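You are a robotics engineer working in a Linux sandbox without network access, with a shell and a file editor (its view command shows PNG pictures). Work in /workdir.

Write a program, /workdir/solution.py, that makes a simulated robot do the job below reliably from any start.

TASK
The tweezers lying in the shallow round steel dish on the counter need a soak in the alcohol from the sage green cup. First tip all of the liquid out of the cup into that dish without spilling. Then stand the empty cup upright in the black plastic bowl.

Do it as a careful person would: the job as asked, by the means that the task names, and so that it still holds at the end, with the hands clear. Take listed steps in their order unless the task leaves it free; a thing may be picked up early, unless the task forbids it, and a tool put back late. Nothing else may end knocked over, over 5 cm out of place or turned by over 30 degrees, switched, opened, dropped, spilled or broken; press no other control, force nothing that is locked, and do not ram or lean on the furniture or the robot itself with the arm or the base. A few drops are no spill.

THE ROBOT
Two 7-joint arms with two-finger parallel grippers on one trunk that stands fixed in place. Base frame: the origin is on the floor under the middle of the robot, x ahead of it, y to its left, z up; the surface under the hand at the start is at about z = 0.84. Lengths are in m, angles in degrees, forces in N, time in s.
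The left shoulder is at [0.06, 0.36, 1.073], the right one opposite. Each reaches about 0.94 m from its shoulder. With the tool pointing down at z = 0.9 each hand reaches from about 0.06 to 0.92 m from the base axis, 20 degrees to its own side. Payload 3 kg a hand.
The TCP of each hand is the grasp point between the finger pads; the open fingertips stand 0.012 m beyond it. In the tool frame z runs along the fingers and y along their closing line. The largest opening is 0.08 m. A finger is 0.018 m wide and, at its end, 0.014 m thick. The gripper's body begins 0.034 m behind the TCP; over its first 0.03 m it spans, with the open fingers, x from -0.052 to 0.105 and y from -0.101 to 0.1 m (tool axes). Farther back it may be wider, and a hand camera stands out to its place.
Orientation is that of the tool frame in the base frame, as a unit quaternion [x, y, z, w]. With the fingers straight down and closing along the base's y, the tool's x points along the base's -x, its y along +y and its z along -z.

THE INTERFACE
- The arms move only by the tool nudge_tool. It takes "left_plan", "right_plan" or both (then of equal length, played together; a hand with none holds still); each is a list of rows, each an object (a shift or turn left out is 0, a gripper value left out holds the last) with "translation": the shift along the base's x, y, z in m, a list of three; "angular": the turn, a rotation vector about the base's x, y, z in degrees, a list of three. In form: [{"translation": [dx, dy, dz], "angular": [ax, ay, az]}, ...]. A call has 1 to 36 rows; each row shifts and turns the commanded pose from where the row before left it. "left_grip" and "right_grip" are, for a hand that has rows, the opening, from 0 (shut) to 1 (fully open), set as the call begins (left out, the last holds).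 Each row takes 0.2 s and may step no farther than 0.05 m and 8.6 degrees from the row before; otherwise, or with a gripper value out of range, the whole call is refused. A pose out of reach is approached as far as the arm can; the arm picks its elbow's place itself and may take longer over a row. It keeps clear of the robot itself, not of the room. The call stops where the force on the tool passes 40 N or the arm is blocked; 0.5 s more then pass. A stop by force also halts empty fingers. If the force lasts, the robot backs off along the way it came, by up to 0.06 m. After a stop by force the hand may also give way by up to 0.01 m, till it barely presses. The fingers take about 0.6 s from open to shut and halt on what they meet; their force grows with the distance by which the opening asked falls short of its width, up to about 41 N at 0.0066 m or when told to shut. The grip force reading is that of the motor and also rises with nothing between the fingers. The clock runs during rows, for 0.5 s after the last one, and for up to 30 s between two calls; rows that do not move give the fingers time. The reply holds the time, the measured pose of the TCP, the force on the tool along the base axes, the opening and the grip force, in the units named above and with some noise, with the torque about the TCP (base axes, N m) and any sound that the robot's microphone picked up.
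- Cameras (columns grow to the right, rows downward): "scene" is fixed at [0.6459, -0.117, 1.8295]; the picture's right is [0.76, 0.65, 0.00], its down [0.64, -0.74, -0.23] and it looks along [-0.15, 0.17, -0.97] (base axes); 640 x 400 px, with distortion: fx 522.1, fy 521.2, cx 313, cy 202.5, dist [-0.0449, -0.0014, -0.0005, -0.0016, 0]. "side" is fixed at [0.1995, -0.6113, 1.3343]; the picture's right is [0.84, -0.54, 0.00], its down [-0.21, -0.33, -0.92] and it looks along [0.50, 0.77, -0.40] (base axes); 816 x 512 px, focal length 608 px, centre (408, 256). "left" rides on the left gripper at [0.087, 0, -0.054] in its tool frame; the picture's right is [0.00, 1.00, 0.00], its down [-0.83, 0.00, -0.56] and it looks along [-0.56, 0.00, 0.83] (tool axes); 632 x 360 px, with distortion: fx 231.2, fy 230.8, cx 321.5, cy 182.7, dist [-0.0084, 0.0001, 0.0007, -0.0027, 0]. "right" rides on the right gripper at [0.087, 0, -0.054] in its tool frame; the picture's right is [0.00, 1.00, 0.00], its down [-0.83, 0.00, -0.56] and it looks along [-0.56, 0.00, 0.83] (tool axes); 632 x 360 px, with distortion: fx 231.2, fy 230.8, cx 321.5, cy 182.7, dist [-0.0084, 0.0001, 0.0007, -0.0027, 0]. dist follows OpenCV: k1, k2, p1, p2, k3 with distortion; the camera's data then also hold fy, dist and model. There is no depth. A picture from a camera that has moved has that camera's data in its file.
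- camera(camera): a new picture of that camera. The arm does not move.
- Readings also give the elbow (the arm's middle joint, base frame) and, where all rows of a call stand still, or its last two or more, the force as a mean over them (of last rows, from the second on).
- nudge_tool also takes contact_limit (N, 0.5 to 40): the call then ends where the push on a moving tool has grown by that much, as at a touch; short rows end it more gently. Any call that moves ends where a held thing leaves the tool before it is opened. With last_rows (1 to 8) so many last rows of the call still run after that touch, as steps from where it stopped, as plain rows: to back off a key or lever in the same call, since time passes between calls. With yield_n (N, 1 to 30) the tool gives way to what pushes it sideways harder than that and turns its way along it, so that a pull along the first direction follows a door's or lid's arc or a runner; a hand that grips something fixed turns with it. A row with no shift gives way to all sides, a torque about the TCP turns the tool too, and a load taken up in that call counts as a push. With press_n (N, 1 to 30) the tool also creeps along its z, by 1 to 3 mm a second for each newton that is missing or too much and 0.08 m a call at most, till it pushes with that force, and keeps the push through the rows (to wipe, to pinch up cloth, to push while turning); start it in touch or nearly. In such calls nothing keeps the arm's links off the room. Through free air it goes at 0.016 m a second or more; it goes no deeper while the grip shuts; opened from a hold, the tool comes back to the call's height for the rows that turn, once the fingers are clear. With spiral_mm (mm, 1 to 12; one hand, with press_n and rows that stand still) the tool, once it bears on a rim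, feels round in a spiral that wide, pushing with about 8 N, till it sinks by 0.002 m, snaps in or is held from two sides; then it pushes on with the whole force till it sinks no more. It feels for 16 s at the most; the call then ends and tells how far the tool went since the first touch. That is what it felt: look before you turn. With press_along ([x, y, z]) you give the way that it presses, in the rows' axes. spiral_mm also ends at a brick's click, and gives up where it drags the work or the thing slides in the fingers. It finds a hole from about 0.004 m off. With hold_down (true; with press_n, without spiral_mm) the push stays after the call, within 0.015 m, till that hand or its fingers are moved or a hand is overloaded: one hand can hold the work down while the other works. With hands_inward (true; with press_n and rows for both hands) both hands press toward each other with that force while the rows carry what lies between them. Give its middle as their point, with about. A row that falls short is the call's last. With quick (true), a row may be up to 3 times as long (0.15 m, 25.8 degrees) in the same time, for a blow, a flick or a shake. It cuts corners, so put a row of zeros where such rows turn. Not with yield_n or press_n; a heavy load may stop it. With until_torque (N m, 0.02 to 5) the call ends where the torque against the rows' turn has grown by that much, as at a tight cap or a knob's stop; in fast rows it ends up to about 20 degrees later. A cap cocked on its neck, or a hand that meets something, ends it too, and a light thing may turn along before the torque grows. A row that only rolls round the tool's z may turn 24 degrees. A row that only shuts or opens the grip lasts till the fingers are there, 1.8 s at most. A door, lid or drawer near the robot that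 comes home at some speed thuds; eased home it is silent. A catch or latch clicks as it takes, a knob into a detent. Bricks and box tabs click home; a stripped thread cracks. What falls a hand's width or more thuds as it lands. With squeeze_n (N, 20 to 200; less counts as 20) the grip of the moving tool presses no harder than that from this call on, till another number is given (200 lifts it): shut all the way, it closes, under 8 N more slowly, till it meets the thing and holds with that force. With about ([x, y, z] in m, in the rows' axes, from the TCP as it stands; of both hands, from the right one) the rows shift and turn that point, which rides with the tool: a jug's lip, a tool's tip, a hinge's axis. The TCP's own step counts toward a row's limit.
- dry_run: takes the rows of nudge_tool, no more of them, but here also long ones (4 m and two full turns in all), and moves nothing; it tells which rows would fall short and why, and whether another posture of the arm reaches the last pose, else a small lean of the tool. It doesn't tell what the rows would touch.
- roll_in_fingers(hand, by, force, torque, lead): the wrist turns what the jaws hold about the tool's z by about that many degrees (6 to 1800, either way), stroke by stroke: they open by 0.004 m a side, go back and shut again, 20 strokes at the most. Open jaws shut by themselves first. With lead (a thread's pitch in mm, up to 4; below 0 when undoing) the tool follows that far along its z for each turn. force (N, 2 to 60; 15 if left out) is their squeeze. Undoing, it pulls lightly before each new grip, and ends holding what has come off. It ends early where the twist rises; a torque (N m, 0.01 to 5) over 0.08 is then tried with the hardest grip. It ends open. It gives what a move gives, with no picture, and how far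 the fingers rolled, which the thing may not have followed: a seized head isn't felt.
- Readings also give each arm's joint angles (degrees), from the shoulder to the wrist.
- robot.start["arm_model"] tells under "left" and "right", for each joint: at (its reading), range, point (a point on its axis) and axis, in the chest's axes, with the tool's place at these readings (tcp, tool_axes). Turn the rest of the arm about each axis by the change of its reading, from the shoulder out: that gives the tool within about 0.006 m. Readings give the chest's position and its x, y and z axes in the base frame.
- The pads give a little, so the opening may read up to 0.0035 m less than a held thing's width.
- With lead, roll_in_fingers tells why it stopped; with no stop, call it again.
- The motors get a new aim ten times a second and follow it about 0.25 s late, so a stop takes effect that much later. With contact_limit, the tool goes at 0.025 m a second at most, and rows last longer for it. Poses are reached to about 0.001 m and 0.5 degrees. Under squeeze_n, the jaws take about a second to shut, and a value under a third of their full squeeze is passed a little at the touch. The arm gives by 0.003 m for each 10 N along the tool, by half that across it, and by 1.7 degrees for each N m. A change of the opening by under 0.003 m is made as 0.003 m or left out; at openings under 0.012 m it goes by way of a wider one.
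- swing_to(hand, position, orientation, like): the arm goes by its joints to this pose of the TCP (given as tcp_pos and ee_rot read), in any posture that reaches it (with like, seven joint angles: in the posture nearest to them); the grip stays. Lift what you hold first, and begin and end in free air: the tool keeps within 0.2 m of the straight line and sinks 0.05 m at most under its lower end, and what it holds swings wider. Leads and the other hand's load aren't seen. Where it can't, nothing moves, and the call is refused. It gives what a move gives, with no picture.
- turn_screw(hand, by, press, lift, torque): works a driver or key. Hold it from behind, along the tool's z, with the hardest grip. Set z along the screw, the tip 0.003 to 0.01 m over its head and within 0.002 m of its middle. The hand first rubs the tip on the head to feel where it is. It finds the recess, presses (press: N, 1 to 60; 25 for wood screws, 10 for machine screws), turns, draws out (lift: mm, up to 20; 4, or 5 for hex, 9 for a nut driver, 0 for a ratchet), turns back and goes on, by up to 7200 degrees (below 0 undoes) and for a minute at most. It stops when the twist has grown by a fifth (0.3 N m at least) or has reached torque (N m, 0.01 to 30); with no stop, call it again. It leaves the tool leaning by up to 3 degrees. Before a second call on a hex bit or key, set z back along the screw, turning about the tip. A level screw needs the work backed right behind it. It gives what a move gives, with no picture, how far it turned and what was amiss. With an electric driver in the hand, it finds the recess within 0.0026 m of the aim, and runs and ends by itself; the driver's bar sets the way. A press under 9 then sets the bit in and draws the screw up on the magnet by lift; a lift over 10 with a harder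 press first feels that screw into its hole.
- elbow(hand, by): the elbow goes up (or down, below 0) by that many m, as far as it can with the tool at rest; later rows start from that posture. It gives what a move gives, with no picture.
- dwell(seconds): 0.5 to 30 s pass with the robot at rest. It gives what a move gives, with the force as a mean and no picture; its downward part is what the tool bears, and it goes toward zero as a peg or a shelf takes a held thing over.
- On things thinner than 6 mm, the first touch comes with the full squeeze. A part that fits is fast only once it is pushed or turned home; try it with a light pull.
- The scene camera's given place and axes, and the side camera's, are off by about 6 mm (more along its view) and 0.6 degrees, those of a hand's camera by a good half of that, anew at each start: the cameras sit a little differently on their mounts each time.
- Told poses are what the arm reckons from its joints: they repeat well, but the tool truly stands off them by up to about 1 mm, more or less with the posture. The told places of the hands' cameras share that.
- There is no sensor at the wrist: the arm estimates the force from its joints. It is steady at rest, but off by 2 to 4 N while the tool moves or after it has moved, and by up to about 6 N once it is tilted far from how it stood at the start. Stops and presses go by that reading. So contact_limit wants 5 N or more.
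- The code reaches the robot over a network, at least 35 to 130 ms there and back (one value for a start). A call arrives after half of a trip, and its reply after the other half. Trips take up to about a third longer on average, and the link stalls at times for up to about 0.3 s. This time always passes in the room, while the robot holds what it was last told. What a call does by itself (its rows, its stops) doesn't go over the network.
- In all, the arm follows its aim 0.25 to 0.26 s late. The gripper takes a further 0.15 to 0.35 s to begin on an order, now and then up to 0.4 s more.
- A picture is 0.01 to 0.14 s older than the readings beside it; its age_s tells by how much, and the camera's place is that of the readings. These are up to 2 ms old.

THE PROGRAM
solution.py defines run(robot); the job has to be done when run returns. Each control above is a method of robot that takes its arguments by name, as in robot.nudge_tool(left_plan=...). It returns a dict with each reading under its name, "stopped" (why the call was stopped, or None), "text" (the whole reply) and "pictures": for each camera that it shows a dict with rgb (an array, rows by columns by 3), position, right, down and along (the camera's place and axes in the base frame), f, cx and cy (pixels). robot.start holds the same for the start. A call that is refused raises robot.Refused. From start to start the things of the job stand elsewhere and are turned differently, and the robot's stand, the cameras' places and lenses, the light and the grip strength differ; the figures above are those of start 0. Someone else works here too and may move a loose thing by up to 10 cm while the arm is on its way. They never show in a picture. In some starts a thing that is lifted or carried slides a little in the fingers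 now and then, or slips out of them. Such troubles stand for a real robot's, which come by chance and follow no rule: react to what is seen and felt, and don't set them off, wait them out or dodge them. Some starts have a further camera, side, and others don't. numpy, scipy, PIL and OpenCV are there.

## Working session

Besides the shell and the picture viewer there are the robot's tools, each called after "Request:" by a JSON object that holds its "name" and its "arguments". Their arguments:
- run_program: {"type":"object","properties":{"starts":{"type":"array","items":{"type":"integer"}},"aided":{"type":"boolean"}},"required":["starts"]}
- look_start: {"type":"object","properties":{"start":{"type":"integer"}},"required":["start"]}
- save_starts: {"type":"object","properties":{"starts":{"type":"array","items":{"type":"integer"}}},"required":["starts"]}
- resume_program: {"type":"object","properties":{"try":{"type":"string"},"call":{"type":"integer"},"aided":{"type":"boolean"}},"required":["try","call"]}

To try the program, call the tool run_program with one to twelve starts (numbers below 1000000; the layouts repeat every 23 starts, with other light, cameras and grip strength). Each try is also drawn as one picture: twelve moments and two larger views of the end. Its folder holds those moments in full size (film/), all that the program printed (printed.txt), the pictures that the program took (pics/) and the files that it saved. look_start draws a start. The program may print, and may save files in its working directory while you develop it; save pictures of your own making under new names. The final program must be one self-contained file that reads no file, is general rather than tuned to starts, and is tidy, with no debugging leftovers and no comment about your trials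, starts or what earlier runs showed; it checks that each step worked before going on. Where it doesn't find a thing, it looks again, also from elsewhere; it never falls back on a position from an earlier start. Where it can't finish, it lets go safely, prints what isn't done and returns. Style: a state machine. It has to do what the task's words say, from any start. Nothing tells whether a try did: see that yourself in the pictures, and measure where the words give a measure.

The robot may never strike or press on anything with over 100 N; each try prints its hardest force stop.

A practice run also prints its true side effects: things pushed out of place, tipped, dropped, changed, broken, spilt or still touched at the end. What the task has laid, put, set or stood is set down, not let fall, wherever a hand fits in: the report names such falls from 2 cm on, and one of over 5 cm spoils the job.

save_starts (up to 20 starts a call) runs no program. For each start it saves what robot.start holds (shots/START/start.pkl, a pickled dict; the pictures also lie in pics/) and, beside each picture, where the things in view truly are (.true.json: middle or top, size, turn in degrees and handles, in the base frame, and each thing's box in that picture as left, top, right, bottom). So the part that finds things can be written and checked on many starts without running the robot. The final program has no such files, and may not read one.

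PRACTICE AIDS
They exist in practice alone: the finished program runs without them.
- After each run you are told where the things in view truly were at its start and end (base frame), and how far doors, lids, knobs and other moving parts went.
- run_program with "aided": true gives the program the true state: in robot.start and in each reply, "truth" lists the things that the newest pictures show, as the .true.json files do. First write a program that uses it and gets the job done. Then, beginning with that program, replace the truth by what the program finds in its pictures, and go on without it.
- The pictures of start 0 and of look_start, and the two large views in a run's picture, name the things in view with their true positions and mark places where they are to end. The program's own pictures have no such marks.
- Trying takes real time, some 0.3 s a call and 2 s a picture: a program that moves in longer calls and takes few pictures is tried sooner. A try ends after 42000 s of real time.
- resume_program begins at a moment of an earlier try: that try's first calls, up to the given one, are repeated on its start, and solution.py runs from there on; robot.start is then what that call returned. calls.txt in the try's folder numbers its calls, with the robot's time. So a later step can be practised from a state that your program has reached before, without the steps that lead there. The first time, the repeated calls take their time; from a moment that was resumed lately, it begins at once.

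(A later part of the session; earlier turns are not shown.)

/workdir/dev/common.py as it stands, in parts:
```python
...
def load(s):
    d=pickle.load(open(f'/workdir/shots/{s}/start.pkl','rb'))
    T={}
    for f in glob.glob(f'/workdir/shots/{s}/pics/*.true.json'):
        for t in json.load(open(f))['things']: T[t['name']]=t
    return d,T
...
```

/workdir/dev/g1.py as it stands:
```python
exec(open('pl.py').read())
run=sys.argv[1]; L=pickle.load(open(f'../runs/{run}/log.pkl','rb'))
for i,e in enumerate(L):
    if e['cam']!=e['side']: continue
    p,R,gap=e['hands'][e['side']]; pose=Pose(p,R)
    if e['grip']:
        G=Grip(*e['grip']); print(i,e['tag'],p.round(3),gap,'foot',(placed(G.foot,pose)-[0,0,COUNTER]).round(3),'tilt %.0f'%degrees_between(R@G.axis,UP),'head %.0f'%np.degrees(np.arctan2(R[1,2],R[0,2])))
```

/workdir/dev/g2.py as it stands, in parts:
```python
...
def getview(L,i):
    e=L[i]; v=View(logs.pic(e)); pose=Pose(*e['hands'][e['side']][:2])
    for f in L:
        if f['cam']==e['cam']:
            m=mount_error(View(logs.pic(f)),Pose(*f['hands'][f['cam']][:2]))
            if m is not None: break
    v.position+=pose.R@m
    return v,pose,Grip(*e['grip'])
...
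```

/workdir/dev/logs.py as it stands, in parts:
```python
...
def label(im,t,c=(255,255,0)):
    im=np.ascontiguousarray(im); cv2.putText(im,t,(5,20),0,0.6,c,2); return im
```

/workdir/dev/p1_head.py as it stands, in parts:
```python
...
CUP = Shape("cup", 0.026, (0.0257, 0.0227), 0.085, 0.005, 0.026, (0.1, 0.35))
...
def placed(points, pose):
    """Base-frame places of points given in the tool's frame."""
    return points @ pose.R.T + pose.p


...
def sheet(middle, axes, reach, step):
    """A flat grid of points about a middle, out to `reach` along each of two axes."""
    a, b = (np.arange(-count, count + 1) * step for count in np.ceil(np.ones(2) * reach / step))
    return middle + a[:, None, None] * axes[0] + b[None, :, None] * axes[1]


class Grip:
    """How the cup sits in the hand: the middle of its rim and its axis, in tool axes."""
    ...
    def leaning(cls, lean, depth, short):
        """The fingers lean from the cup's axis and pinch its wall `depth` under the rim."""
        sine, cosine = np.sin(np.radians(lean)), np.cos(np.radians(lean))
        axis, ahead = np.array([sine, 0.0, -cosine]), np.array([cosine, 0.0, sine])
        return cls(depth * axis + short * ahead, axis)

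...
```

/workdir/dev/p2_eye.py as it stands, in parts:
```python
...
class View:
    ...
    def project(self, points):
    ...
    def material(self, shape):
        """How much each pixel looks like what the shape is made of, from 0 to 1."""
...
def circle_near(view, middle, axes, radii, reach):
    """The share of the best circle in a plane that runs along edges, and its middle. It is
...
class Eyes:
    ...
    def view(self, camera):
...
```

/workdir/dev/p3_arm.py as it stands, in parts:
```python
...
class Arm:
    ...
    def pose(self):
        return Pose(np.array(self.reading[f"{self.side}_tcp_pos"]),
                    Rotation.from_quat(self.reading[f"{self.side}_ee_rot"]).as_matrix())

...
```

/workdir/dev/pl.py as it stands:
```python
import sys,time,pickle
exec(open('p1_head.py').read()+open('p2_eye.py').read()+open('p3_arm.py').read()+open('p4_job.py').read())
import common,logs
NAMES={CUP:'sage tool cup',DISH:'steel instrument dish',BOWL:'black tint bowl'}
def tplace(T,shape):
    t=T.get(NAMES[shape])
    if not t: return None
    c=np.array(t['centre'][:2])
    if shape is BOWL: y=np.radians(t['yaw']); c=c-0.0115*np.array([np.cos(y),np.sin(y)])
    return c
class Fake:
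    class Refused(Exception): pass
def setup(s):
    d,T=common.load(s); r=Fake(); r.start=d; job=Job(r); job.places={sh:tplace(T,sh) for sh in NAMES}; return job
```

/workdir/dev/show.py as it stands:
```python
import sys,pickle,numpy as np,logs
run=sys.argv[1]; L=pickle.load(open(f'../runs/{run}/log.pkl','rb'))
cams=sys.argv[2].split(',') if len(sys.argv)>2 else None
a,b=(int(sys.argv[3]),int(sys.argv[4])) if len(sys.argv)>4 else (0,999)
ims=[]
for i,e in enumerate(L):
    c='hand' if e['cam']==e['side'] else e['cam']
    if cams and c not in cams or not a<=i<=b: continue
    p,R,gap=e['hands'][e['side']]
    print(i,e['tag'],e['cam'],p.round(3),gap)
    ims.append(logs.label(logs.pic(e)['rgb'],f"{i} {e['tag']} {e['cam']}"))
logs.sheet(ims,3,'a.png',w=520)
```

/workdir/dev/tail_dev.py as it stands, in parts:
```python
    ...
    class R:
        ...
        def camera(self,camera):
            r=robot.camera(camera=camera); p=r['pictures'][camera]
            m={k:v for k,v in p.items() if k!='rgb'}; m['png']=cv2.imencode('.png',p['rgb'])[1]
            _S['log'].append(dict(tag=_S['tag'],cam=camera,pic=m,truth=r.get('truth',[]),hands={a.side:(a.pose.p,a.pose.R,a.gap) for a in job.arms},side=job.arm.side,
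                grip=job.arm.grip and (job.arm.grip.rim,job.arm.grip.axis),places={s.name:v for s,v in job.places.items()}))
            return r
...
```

```bash
cd /workdir/dev; head -c 1500 ../runs/023_start21/printed.txt; echo; python3 g1.py 023_start21 | head -24; python3 - <<'E'
import pickle
L=pickle.load(open('../runs/023_start21/log.pkl','rb'))
for i,e in enumerate(L[:40]): print(i,e['tag'],e['cam'],{k:v.round(3).tolist() for k,v in e['places'].items()})
E
python3 show.py 023_start21 hand 4 30 >/dev/null
```

```text
>survey 0l [cup 3.3] [dish 3.1] [bowl 3.0] >reach 0l ('relay', 0) >descend 9l >grasp 16l >to_dish 18l [grip ([2.0, -0.0, -13.0], 1)] >to_dish 26l TO_DISH: the cup doesn't sit firmly in the fingers
>set_aside 26l >reach 35l >descend 38l >grasp 45l >to_dish 47l >pour 51l >inspect 68l [grip ([-10.0, -1.0, -29.0], 0)] INSPECT: the cup doesn't look empty
>to_dish 68l TO_DISH: the cup doesn't sit firmly in the fingers
>set_aside 68l [grip ([1.0, 1.0, -17.0], 0)] [grip ([3.0, 1.0, 9.0], 0)] >set_aside 72l [grip ([1.0, 1.0, 3.0], 0)] SET_ASIDE: the cup didn't come to stand
>set_aside 79l [grip ([1.0, 2.0, 3.0], 0)] SET_ASIDE: the cup didn't come to stand
>set_aside 83l SET_ASIDE: the cup didn't come to stand
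>set_aside 87l SET_ASIDE: the cup didn't come to stand
>set_aside 91l SET_ASIDE: the cup didn't come to stand
>set_aside 95l SET_ASIDE: the cup didn't come to stand
>set_aside 98l SET_ASIDE: the cup didn't come to stand
>set_aside 102l SET_ASIDE: the cup didn't come to stand
>set_aside 106l [grip ([1.0, -1.0, 3.0], 0)] SET_ASIDE: the cup didn't come to stand
>set_aside 110l [grip ([1.0, 2.0, 4.0], 0)] [grip ([-1.0, -2.0, -2.0], 0)] SET_ASIDE: the cup didn't come to stand
>set_aside 114l [grip ([-1.0, -2.0, -2.0], 0)] [grip ([-1.0, -2.0, -3.0], 0)] [grip ([1.0, 2.0, 3.0], 0)] SET_ASIDE: the cup didn't come to stand
>set_aside 118l [grip ([1.0, -2.0, 3.0], 0)] SET_ASIDE: the cup didn't come to stand
>set_aside 122l SET_ASIDE: the cup didn't come to stand
>set_aside 126l [grip ([1.0
9 to_dish [0.731 0.113 0.92 ] 0.0518 foot [0.733 0.115 0.012] tilt 0 head 9
10 to_dish [0.694 0.029 0.921] 0.0518 foot [0.696 0.03  0.013] tilt 0 head 1
11 set_aside [0.694 0.029 0.921] 0.0518 foot [ 0.697  0.032 -0.   ] tilt 1 head 1
12 set_aside [0.694 0.029 0.92 ] 0.0518 foot [ 0.697  0.032 -0.001] tilt 1 head 0
18 to_dish [ 0.697 -0.044  0.921] 0.0517 foot [ 0.699 -0.043  0.012] tilt 0 head -6
19 inspect [ 0.696 -0.046  0.924] 0.0517 foot [ 0.697 -0.046  0.015] tilt 1 head -7
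23 set_aside [ 0.696 -0.046  0.924] 0.0517 foot [ 0.687 -0.047 -0.013] tilt 1 head -7
24 set_aside [ 0.698 -0.045  0.964] 0.0506 foot [ 0.69  -0.043  0.009] tilt 1 head -2
25 set_aside [ 0.698 -0.045  0.964] 0.0506 foot [ 0.693 -0.043  0.018] tilt 1 head -2
26 set_aside [ 0.697 -0.044  0.958] 0.0506 foot [ 0.694 -0.042  0.012] tilt 0 head -2
27 set_aside [ 0.697 -0.044  0.938] 0.0506 foot [ 0.693 -0.043 -0.008] tilt 0 head -2
28 set_aside [ 0.697 -0.044  0.938] 0.0506 foot [ 0.693 -0.043 -0.008] tilt 0 head -2
29 set_aside [ 0.698 -0.044  0.937] 0.0506 foot [ 0.694 -0.043 -0.008] tilt 0 head -2
30 set_aside [ 0.698 -0.044  0.937] 0.0506 foot [ 0.694 -0.043 -0.008] tilt 0 head -2
31 set_aside [ 0.698 -0.045  0.938] 0.0506 foot [ 0.694 -0.044 -0.008] tilt 0 head -3
32 set_aside [ 0.698 -0.045  0.938] 0.0506 foot [ 0.694 -0.044 -0.008] tilt 0 head -3
33 set_aside [ 0.697 -0.044  0.938] 0.0506 foot [ 0.693 -0.043 -0.007] tilt 0 head -2
34 set_aside [ 0.697 -0.044  0.938] 0.0506 foot [ 0.693 -0.043 -0.007] tilt 0 head -2
35 set_aside [ 0.698 -0.044  0.937] 0.0506 foot [ 0.694 -0.043 -0.008] tilt 0 head -2
36 set_aside [ 0.697 -0.044  0.937] 0.0506 foot [ 0.693 -0.042 -0.009] tilt 0 head -3
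37 set_aside [ 0.697 -0.044  0.938] 0.0506 foot [ 0.693 -0.042 -0.008] tilt 0 head -3
38 set_aside [ 0.697 -0.044  0.938] 0.0506 foot [ 0.693 -0.042 -0.008] tilt 0 head -3
39 set_aside [ 0.697 -0.044  0.938] 0.0506 foot [ 0.693 -0.042 -0.008] tilt 0 head -3
40 set_aside [ 0.697 -0.044  0.938] 0.0506 foot [ 0.692 -0.043 -0.008] tilt 1 head -3
0 survey scene {}
1 survey right {}
2 survey left {}
3 survey side {}
4 descend left {'cup': [0.764, 0.19], 'dish': [0.8, -0.008], 'bowl': [0.658, -0.354]}
5 descend left {'cup': [0.761, 0.198], 'dish': [0.801, 0.004], 'bowl': [0.658, -0.354]}
6 descend left {'cup': [0.761, 0.198], 'dish': [0.801, 0.004], 'bowl': [0.658, -0.354]}
7 descend left {'cup': [0.761, 0.197], 'dish': [0.798, 0.005], 'bowl': [0.658, -0.354]}
8 grasp left {'cup': [0.761, 0.197], 'dish': [0.799, 0.005], 'bowl': [0.658, -0.354]}
9 to_dish left {'dish': [0.799, 0.005], 'bowl': [0.658, -0.354]}
10 to_dish left {'dish': [0.798, 0.003], 'bowl': [0.658, -0.354]}
11 set_aside left {'dish': [0.799, 0.001], 'bowl': [0.658, -0.354]}
12 set_aside left {'dish': [0.799, 0.001], 'bowl': [0.658, -0.354]}
13 descend left {'dish': [0.799, 0.001], 'bowl': [0.658, -0.354], 'cup': [0.697, 0.032]}
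14 descend left {'dish': [0.801, 0.004], 'bowl': [0.658, -0.354], 'cup': [0.699, 0.03]}
15 descend left {'dish': [0.801, 0.003], 'bowl': [0.658, -0.354], 'cup': [0.699, 0.032]}
16 descend left {'dish': [0.799, 0.002], 'bowl': [0.658, -0.354], 'cup': [0.698, 0.031]}
17 grasp left {'dish': [0.799, 0.001], 'bowl': [0.658, -0.354], 'cup': [0.698, 0.03]}
18 to_dish left {'dish': [0.799, 0.001], 'bowl': [0.658, -0.354]}
19 inspect left {'dish': [0.799, 0.001], 'bowl': [0.658, -0.354]}
20 inspect scene {'dish': [0.799, 0.001], 'bowl': [0.658, -0.354]}
21 inspect right {'dish': [0.799, 0.001], 'bowl': [0.658, -0.354]}
22 inspect side {'dish': [0.799, 0.001], 'bowl': [0.658, -0.354]}
23 set_aside left {'dish': [0.788, 0.013], 'bowl': [0.658, -0.354]}
24 set_aside left {'dish': [0.788, 0.013], 'bowl': [0.658, -0.354]}
25 set_aside left {'dish': [0.79, 0.016], 'bowl': [0.658, -0.354]}
26 set_aside left {'dish': [0.79, 0.016], 'bowl': [0.658, -0.354]}
27 set_aside left {'dish': [0.79, 0.016], 'bowl': [0.658, -0.354]}
28 set_aside left {'dish': [0.79, 0.016], 'bowl': [0.658, -0.354]}
29 set_aside left {'dish': [0.79, 0.016], 'bowl': [0.658, -0.354]}
30 set_aside left {'dish': [0.79, 0.016], 'bowl': [0.658, -0.354]}
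31 set_aside left {'dish': [0.79, 0.016], 'bowl': [0.658, -0.354]}
32 set_aside left {'dish': [0.79, 0.016], 'bowl': [0.658, -0.354]}
33 set_aside left {'dish': [0.79, 0.016], 'bowl': [0.658, -0.354]}
34 set_aside left {'dish': [0.79, 0.016], 'bowl': [0.658, -0.354]}
35 set_aside left {'dish': [0.79, 0.016], 'bowl': [0.658, -0.354]}
36 set_aside left {'dish': [0.79, 0.016], 'bowl': [0.658, -0.354]}
37 set_aside left {'dish': [0.79, 0.016], 'bowl': [0.658, -0.354]}
38 set_aside left {'dish': [0.79, 0.016], 'bowl': [0.658, -0.354]}
39 set_aside left {'dish': [0.79, 0.016], 'bowl': [0.658, -0.354]}Traceback (most recent call last):
  File "/workdir/dev/g1.py", line 7, in <module>
    G=Grip(*e['grip']); print(i,e['tag'],p.round(3),gap,'foot',(placed(G.foot,pose)-[0,0,COUNTER]).round(3),'tilt %.0f'%degrees_between(R@G.axis,UP),'head %.0f'%np.degrees(np.arctan2(R[1,2],R[0,2])))
                        ~~~~~^^^^^^^^^^^^^^^^^^^^^^^^^^^^^^^^^^^^^^^^^^^^^^^^^^^^^^^^^^^^^^^^^^^^^^^^^^^^^^^^^^^^^^^^^^^^^^^^^^^^^^^^^^^^^^^^^^^^^^^^^^^^^^^^^^^^^^^^^^^^^^^^^^^^^^^^^^^^^^^^^^^^^^^^^^
BrokenPipeError: [Errno 32] Broken pipe
```

View /workdir/dev/a.png

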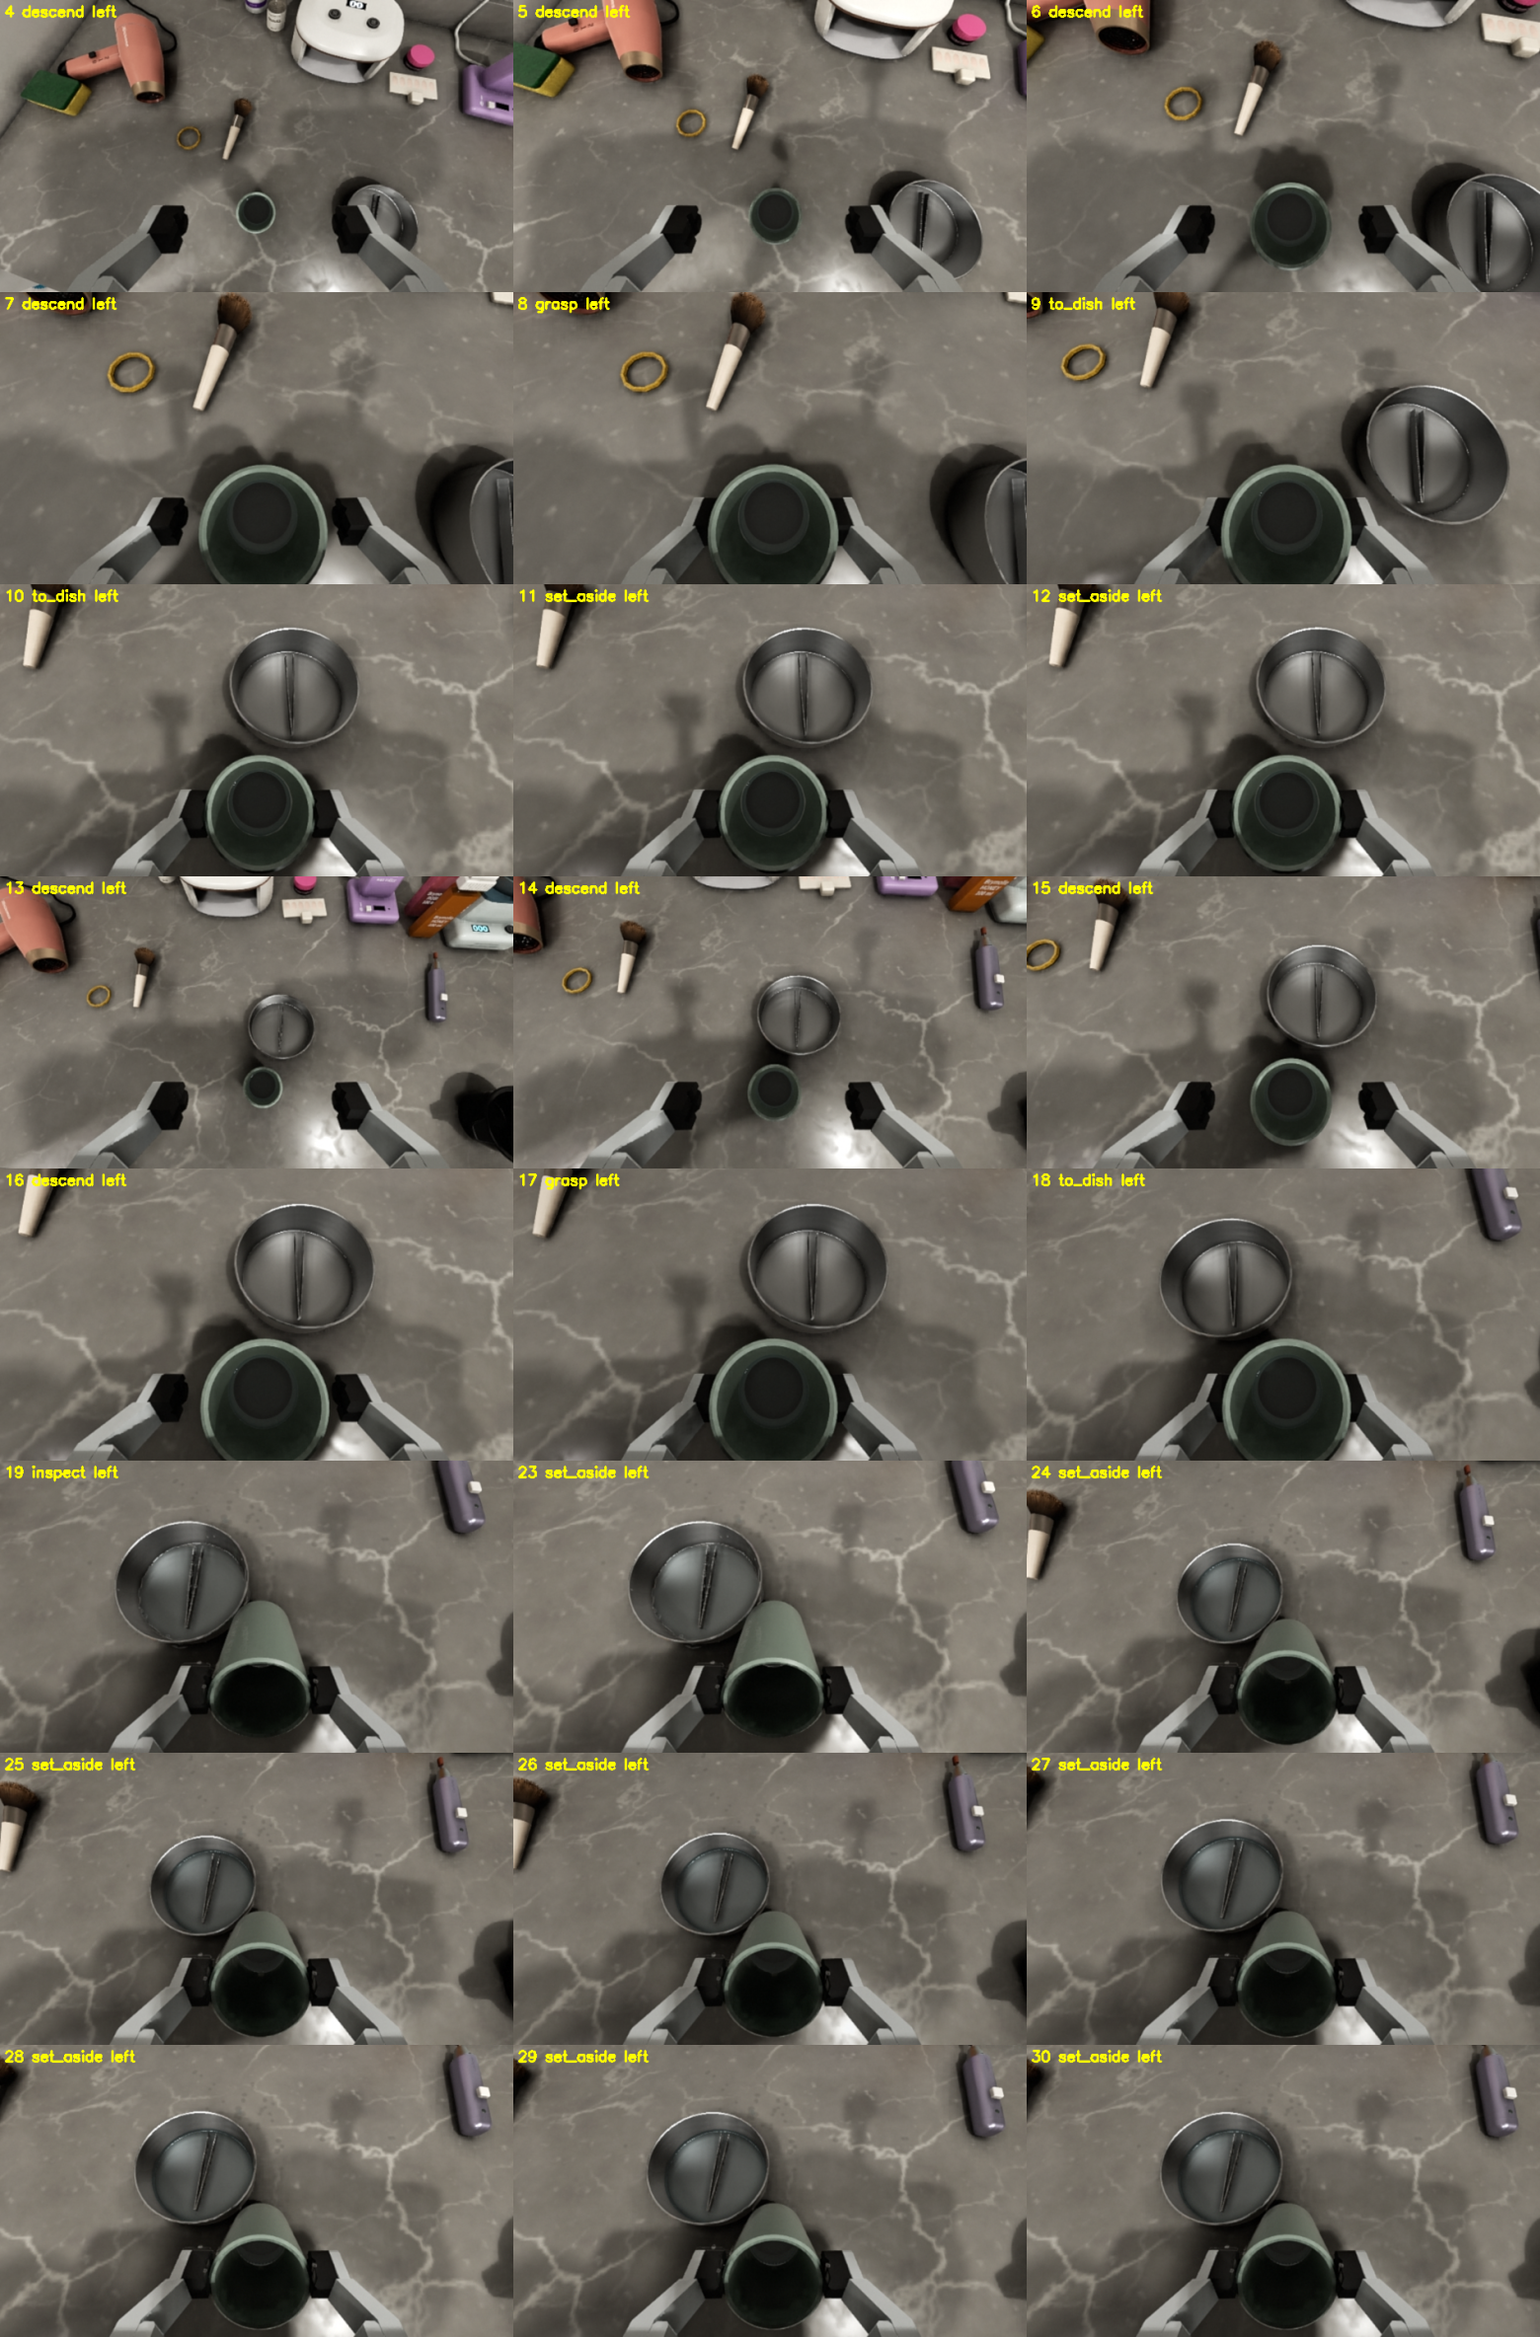

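```bash
cd /workdir/dev; cat > g4.py <<'E'
import sys; args=sys.argv[1:]; sys.argv=sys.argv[:1]
exec(open('g2.py').read())
def rim_fit(view,pose,lean):
    G=Grip.leaning(lean,0.0,0.0); axes=np.array([G.ahead,G.left])@pose.R.T
    fit,rim=max((circle_near(view,placed(d*G.axis,pose),axes,CUP.edges,0.015) for d in np.arange(-0.008,0.027,0.002)),key=lambda f:f[0])
    return fit,Grip((rim-pose.p)@pose.R,G.axis)
def outline(view,pose,G,green):
    m=np.zeros(green.shape,np.uint8)
    cv2.fillConvexPoly(m,cv2.convexHull(view.project(placed(G.points,pose)).astype(np.int32)),1)
    cv2.fillConvexPoly(m,cv2.convexHull(view.project(placed(G.points[:24],pose)).astype(np.int32)),0)
    return (2*green[m>0]-1).sum()/1e4
ims=[]
for a in args:
    run,i=a.split(':'); L=pickle.load(open(f'../runs/{run}/log.pkl','rb')); v,pose,G=getview(L,int(i)); green=v.material(CUP)
    t=time.time(); R=[]
    for lean in range(0,101,5):
        f,g=rim_fit(v,pose,lean); R.append((lean,f,outline(v,pose,g,green),g))
    print(a,'%.1fs'%(time.time()-t),' '.join('%d:%.2f%+.2f'%r[:3] for r in R[::2]))
    b=max(R,key=lambda r:r[1]+r[2]); g=b[3]; print('   best',b[0],'depth %.0f short %.0f'%(1000*g.rim@g.axis,1000*g.rim@g.ahead))
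    im=cv2.resize(v.camera['rgb'],None,fx=3,fy=3,interpolation=cv2.INTER_CUBIC); im=np.clip(255*(im/255.)**0.6,0,255).astype(np.uint8)
    for pts,col in ((g.points[:24],(255,0,0)),(g.points[-24:],(255,255,0))):
        for p in v.project(placed(pts,pose)): cv2.circle(im,(int(p[0]*3+1),int(p[1]*3+1)),3,col,-1)
    ims.append(logs.label(im[380:,560:1360].copy(),a))
logs.sheet(ims,4,'a.png',w=330)
E
python3 g4.py 023_start21:19 023_start21:24 023_start21:30 023_start21:18 018_start43:58 018_start43:62 021_start93:30 018_start35:21
```

```text
023_start21:19 2.5s 0:0.00+0.00 10:0.76+0.04 20:0.78+0.17 30:0.61+0.11 40:0.54+0.04 50:0.52-0.00 60:0.51+0.00 70:0.53+0.00 80:0.58-0.00 90:0.65-0.14 100:0.80-0.25
   best 15 depth -2 short -7
023_start21:24 2.4s 0:0.00+0.00 10:0.60-0.22 20:0.74-0.07 30:0.82+0.07 40:0.74+0.03 50:0.62+0.00 60:0.60+0.00 70:0.65+0.00 80:0.73-0.07 90:0.79-0.17 100:0.73-0.24
   best 30 depth -6 short -6
023_start21:30 2.4s 0:0.00+0.00 10:0.59-0.25 20:0.71-0.07 30:0.81+0.07 40:0.74+0.03 50:0.66+0.00 60:0.62+0.00 70:0.69+0.00 80:0.74-0.08 90:0.77-0.16 100:0.73-0.23
   best 30 depth -4 short -5
023_start21:18 2.4s 0:0.00+0.00 10:0.58-0.54 20:0.58-0.34 30:0.67-0.14 40:0.73+0.00 50:0.74+0.00 60:0.75+0.00 70:0.75+0.00 80:0.72+0.02 90:0.67+0.06 100:0.64+0.60
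   best 100 depth 14 short 2
018_start43:58 2.5s 0:0.00+0.00 10:0.53-0.40 20:0.57-0.19 30:0.70-0.02 40:0.69+0.02 50:0.65+0.00 60:0.64+0.00 70:0.65+0.00 80:0.68-0.02 90:0.68-0.03 100:0.60+0.09
   best 35 depth 2 short -0
018_start43:62 2.4s 0:0.00+0.00 10:0.50-0.38 20:0.57-0.13 30:0.72+0.06 40:0.69+0.03 50:0.64+0.00 60:0.62+0.00 70:0.64+0.00 80:0.67-0.04 90:0.68-0.03 100:0.58+0.05
   best 35 depth 0 short -1
021_start93:30 2.5s 0:0.00+0.00 10:0.53-0.29 20:0.67-0.20 30:0.83-0.07 40:0.92+0.00 50:0.93+0.00 60:0.92+0.00 70:0.91+0.00 80:0.80-0.03 90:0.69-0.01 100:0.60+0.44
   best 100 depth 18 short 1
018_start35:21 2.5s 0:0.00+0.00 10:0.56-0.42 20:0.49-0.29 30:0.58-0.13 40:0.63-0.01 50:0.65+0.00 60:0.65+0.00 70:0.66+0.00 80:0.65-0.00 90:0.61+0.03 100:0.63+0.44
   best 100 depth 0 short 8<string>:36: RuntimeWarning: invalid value encountered in divide
```

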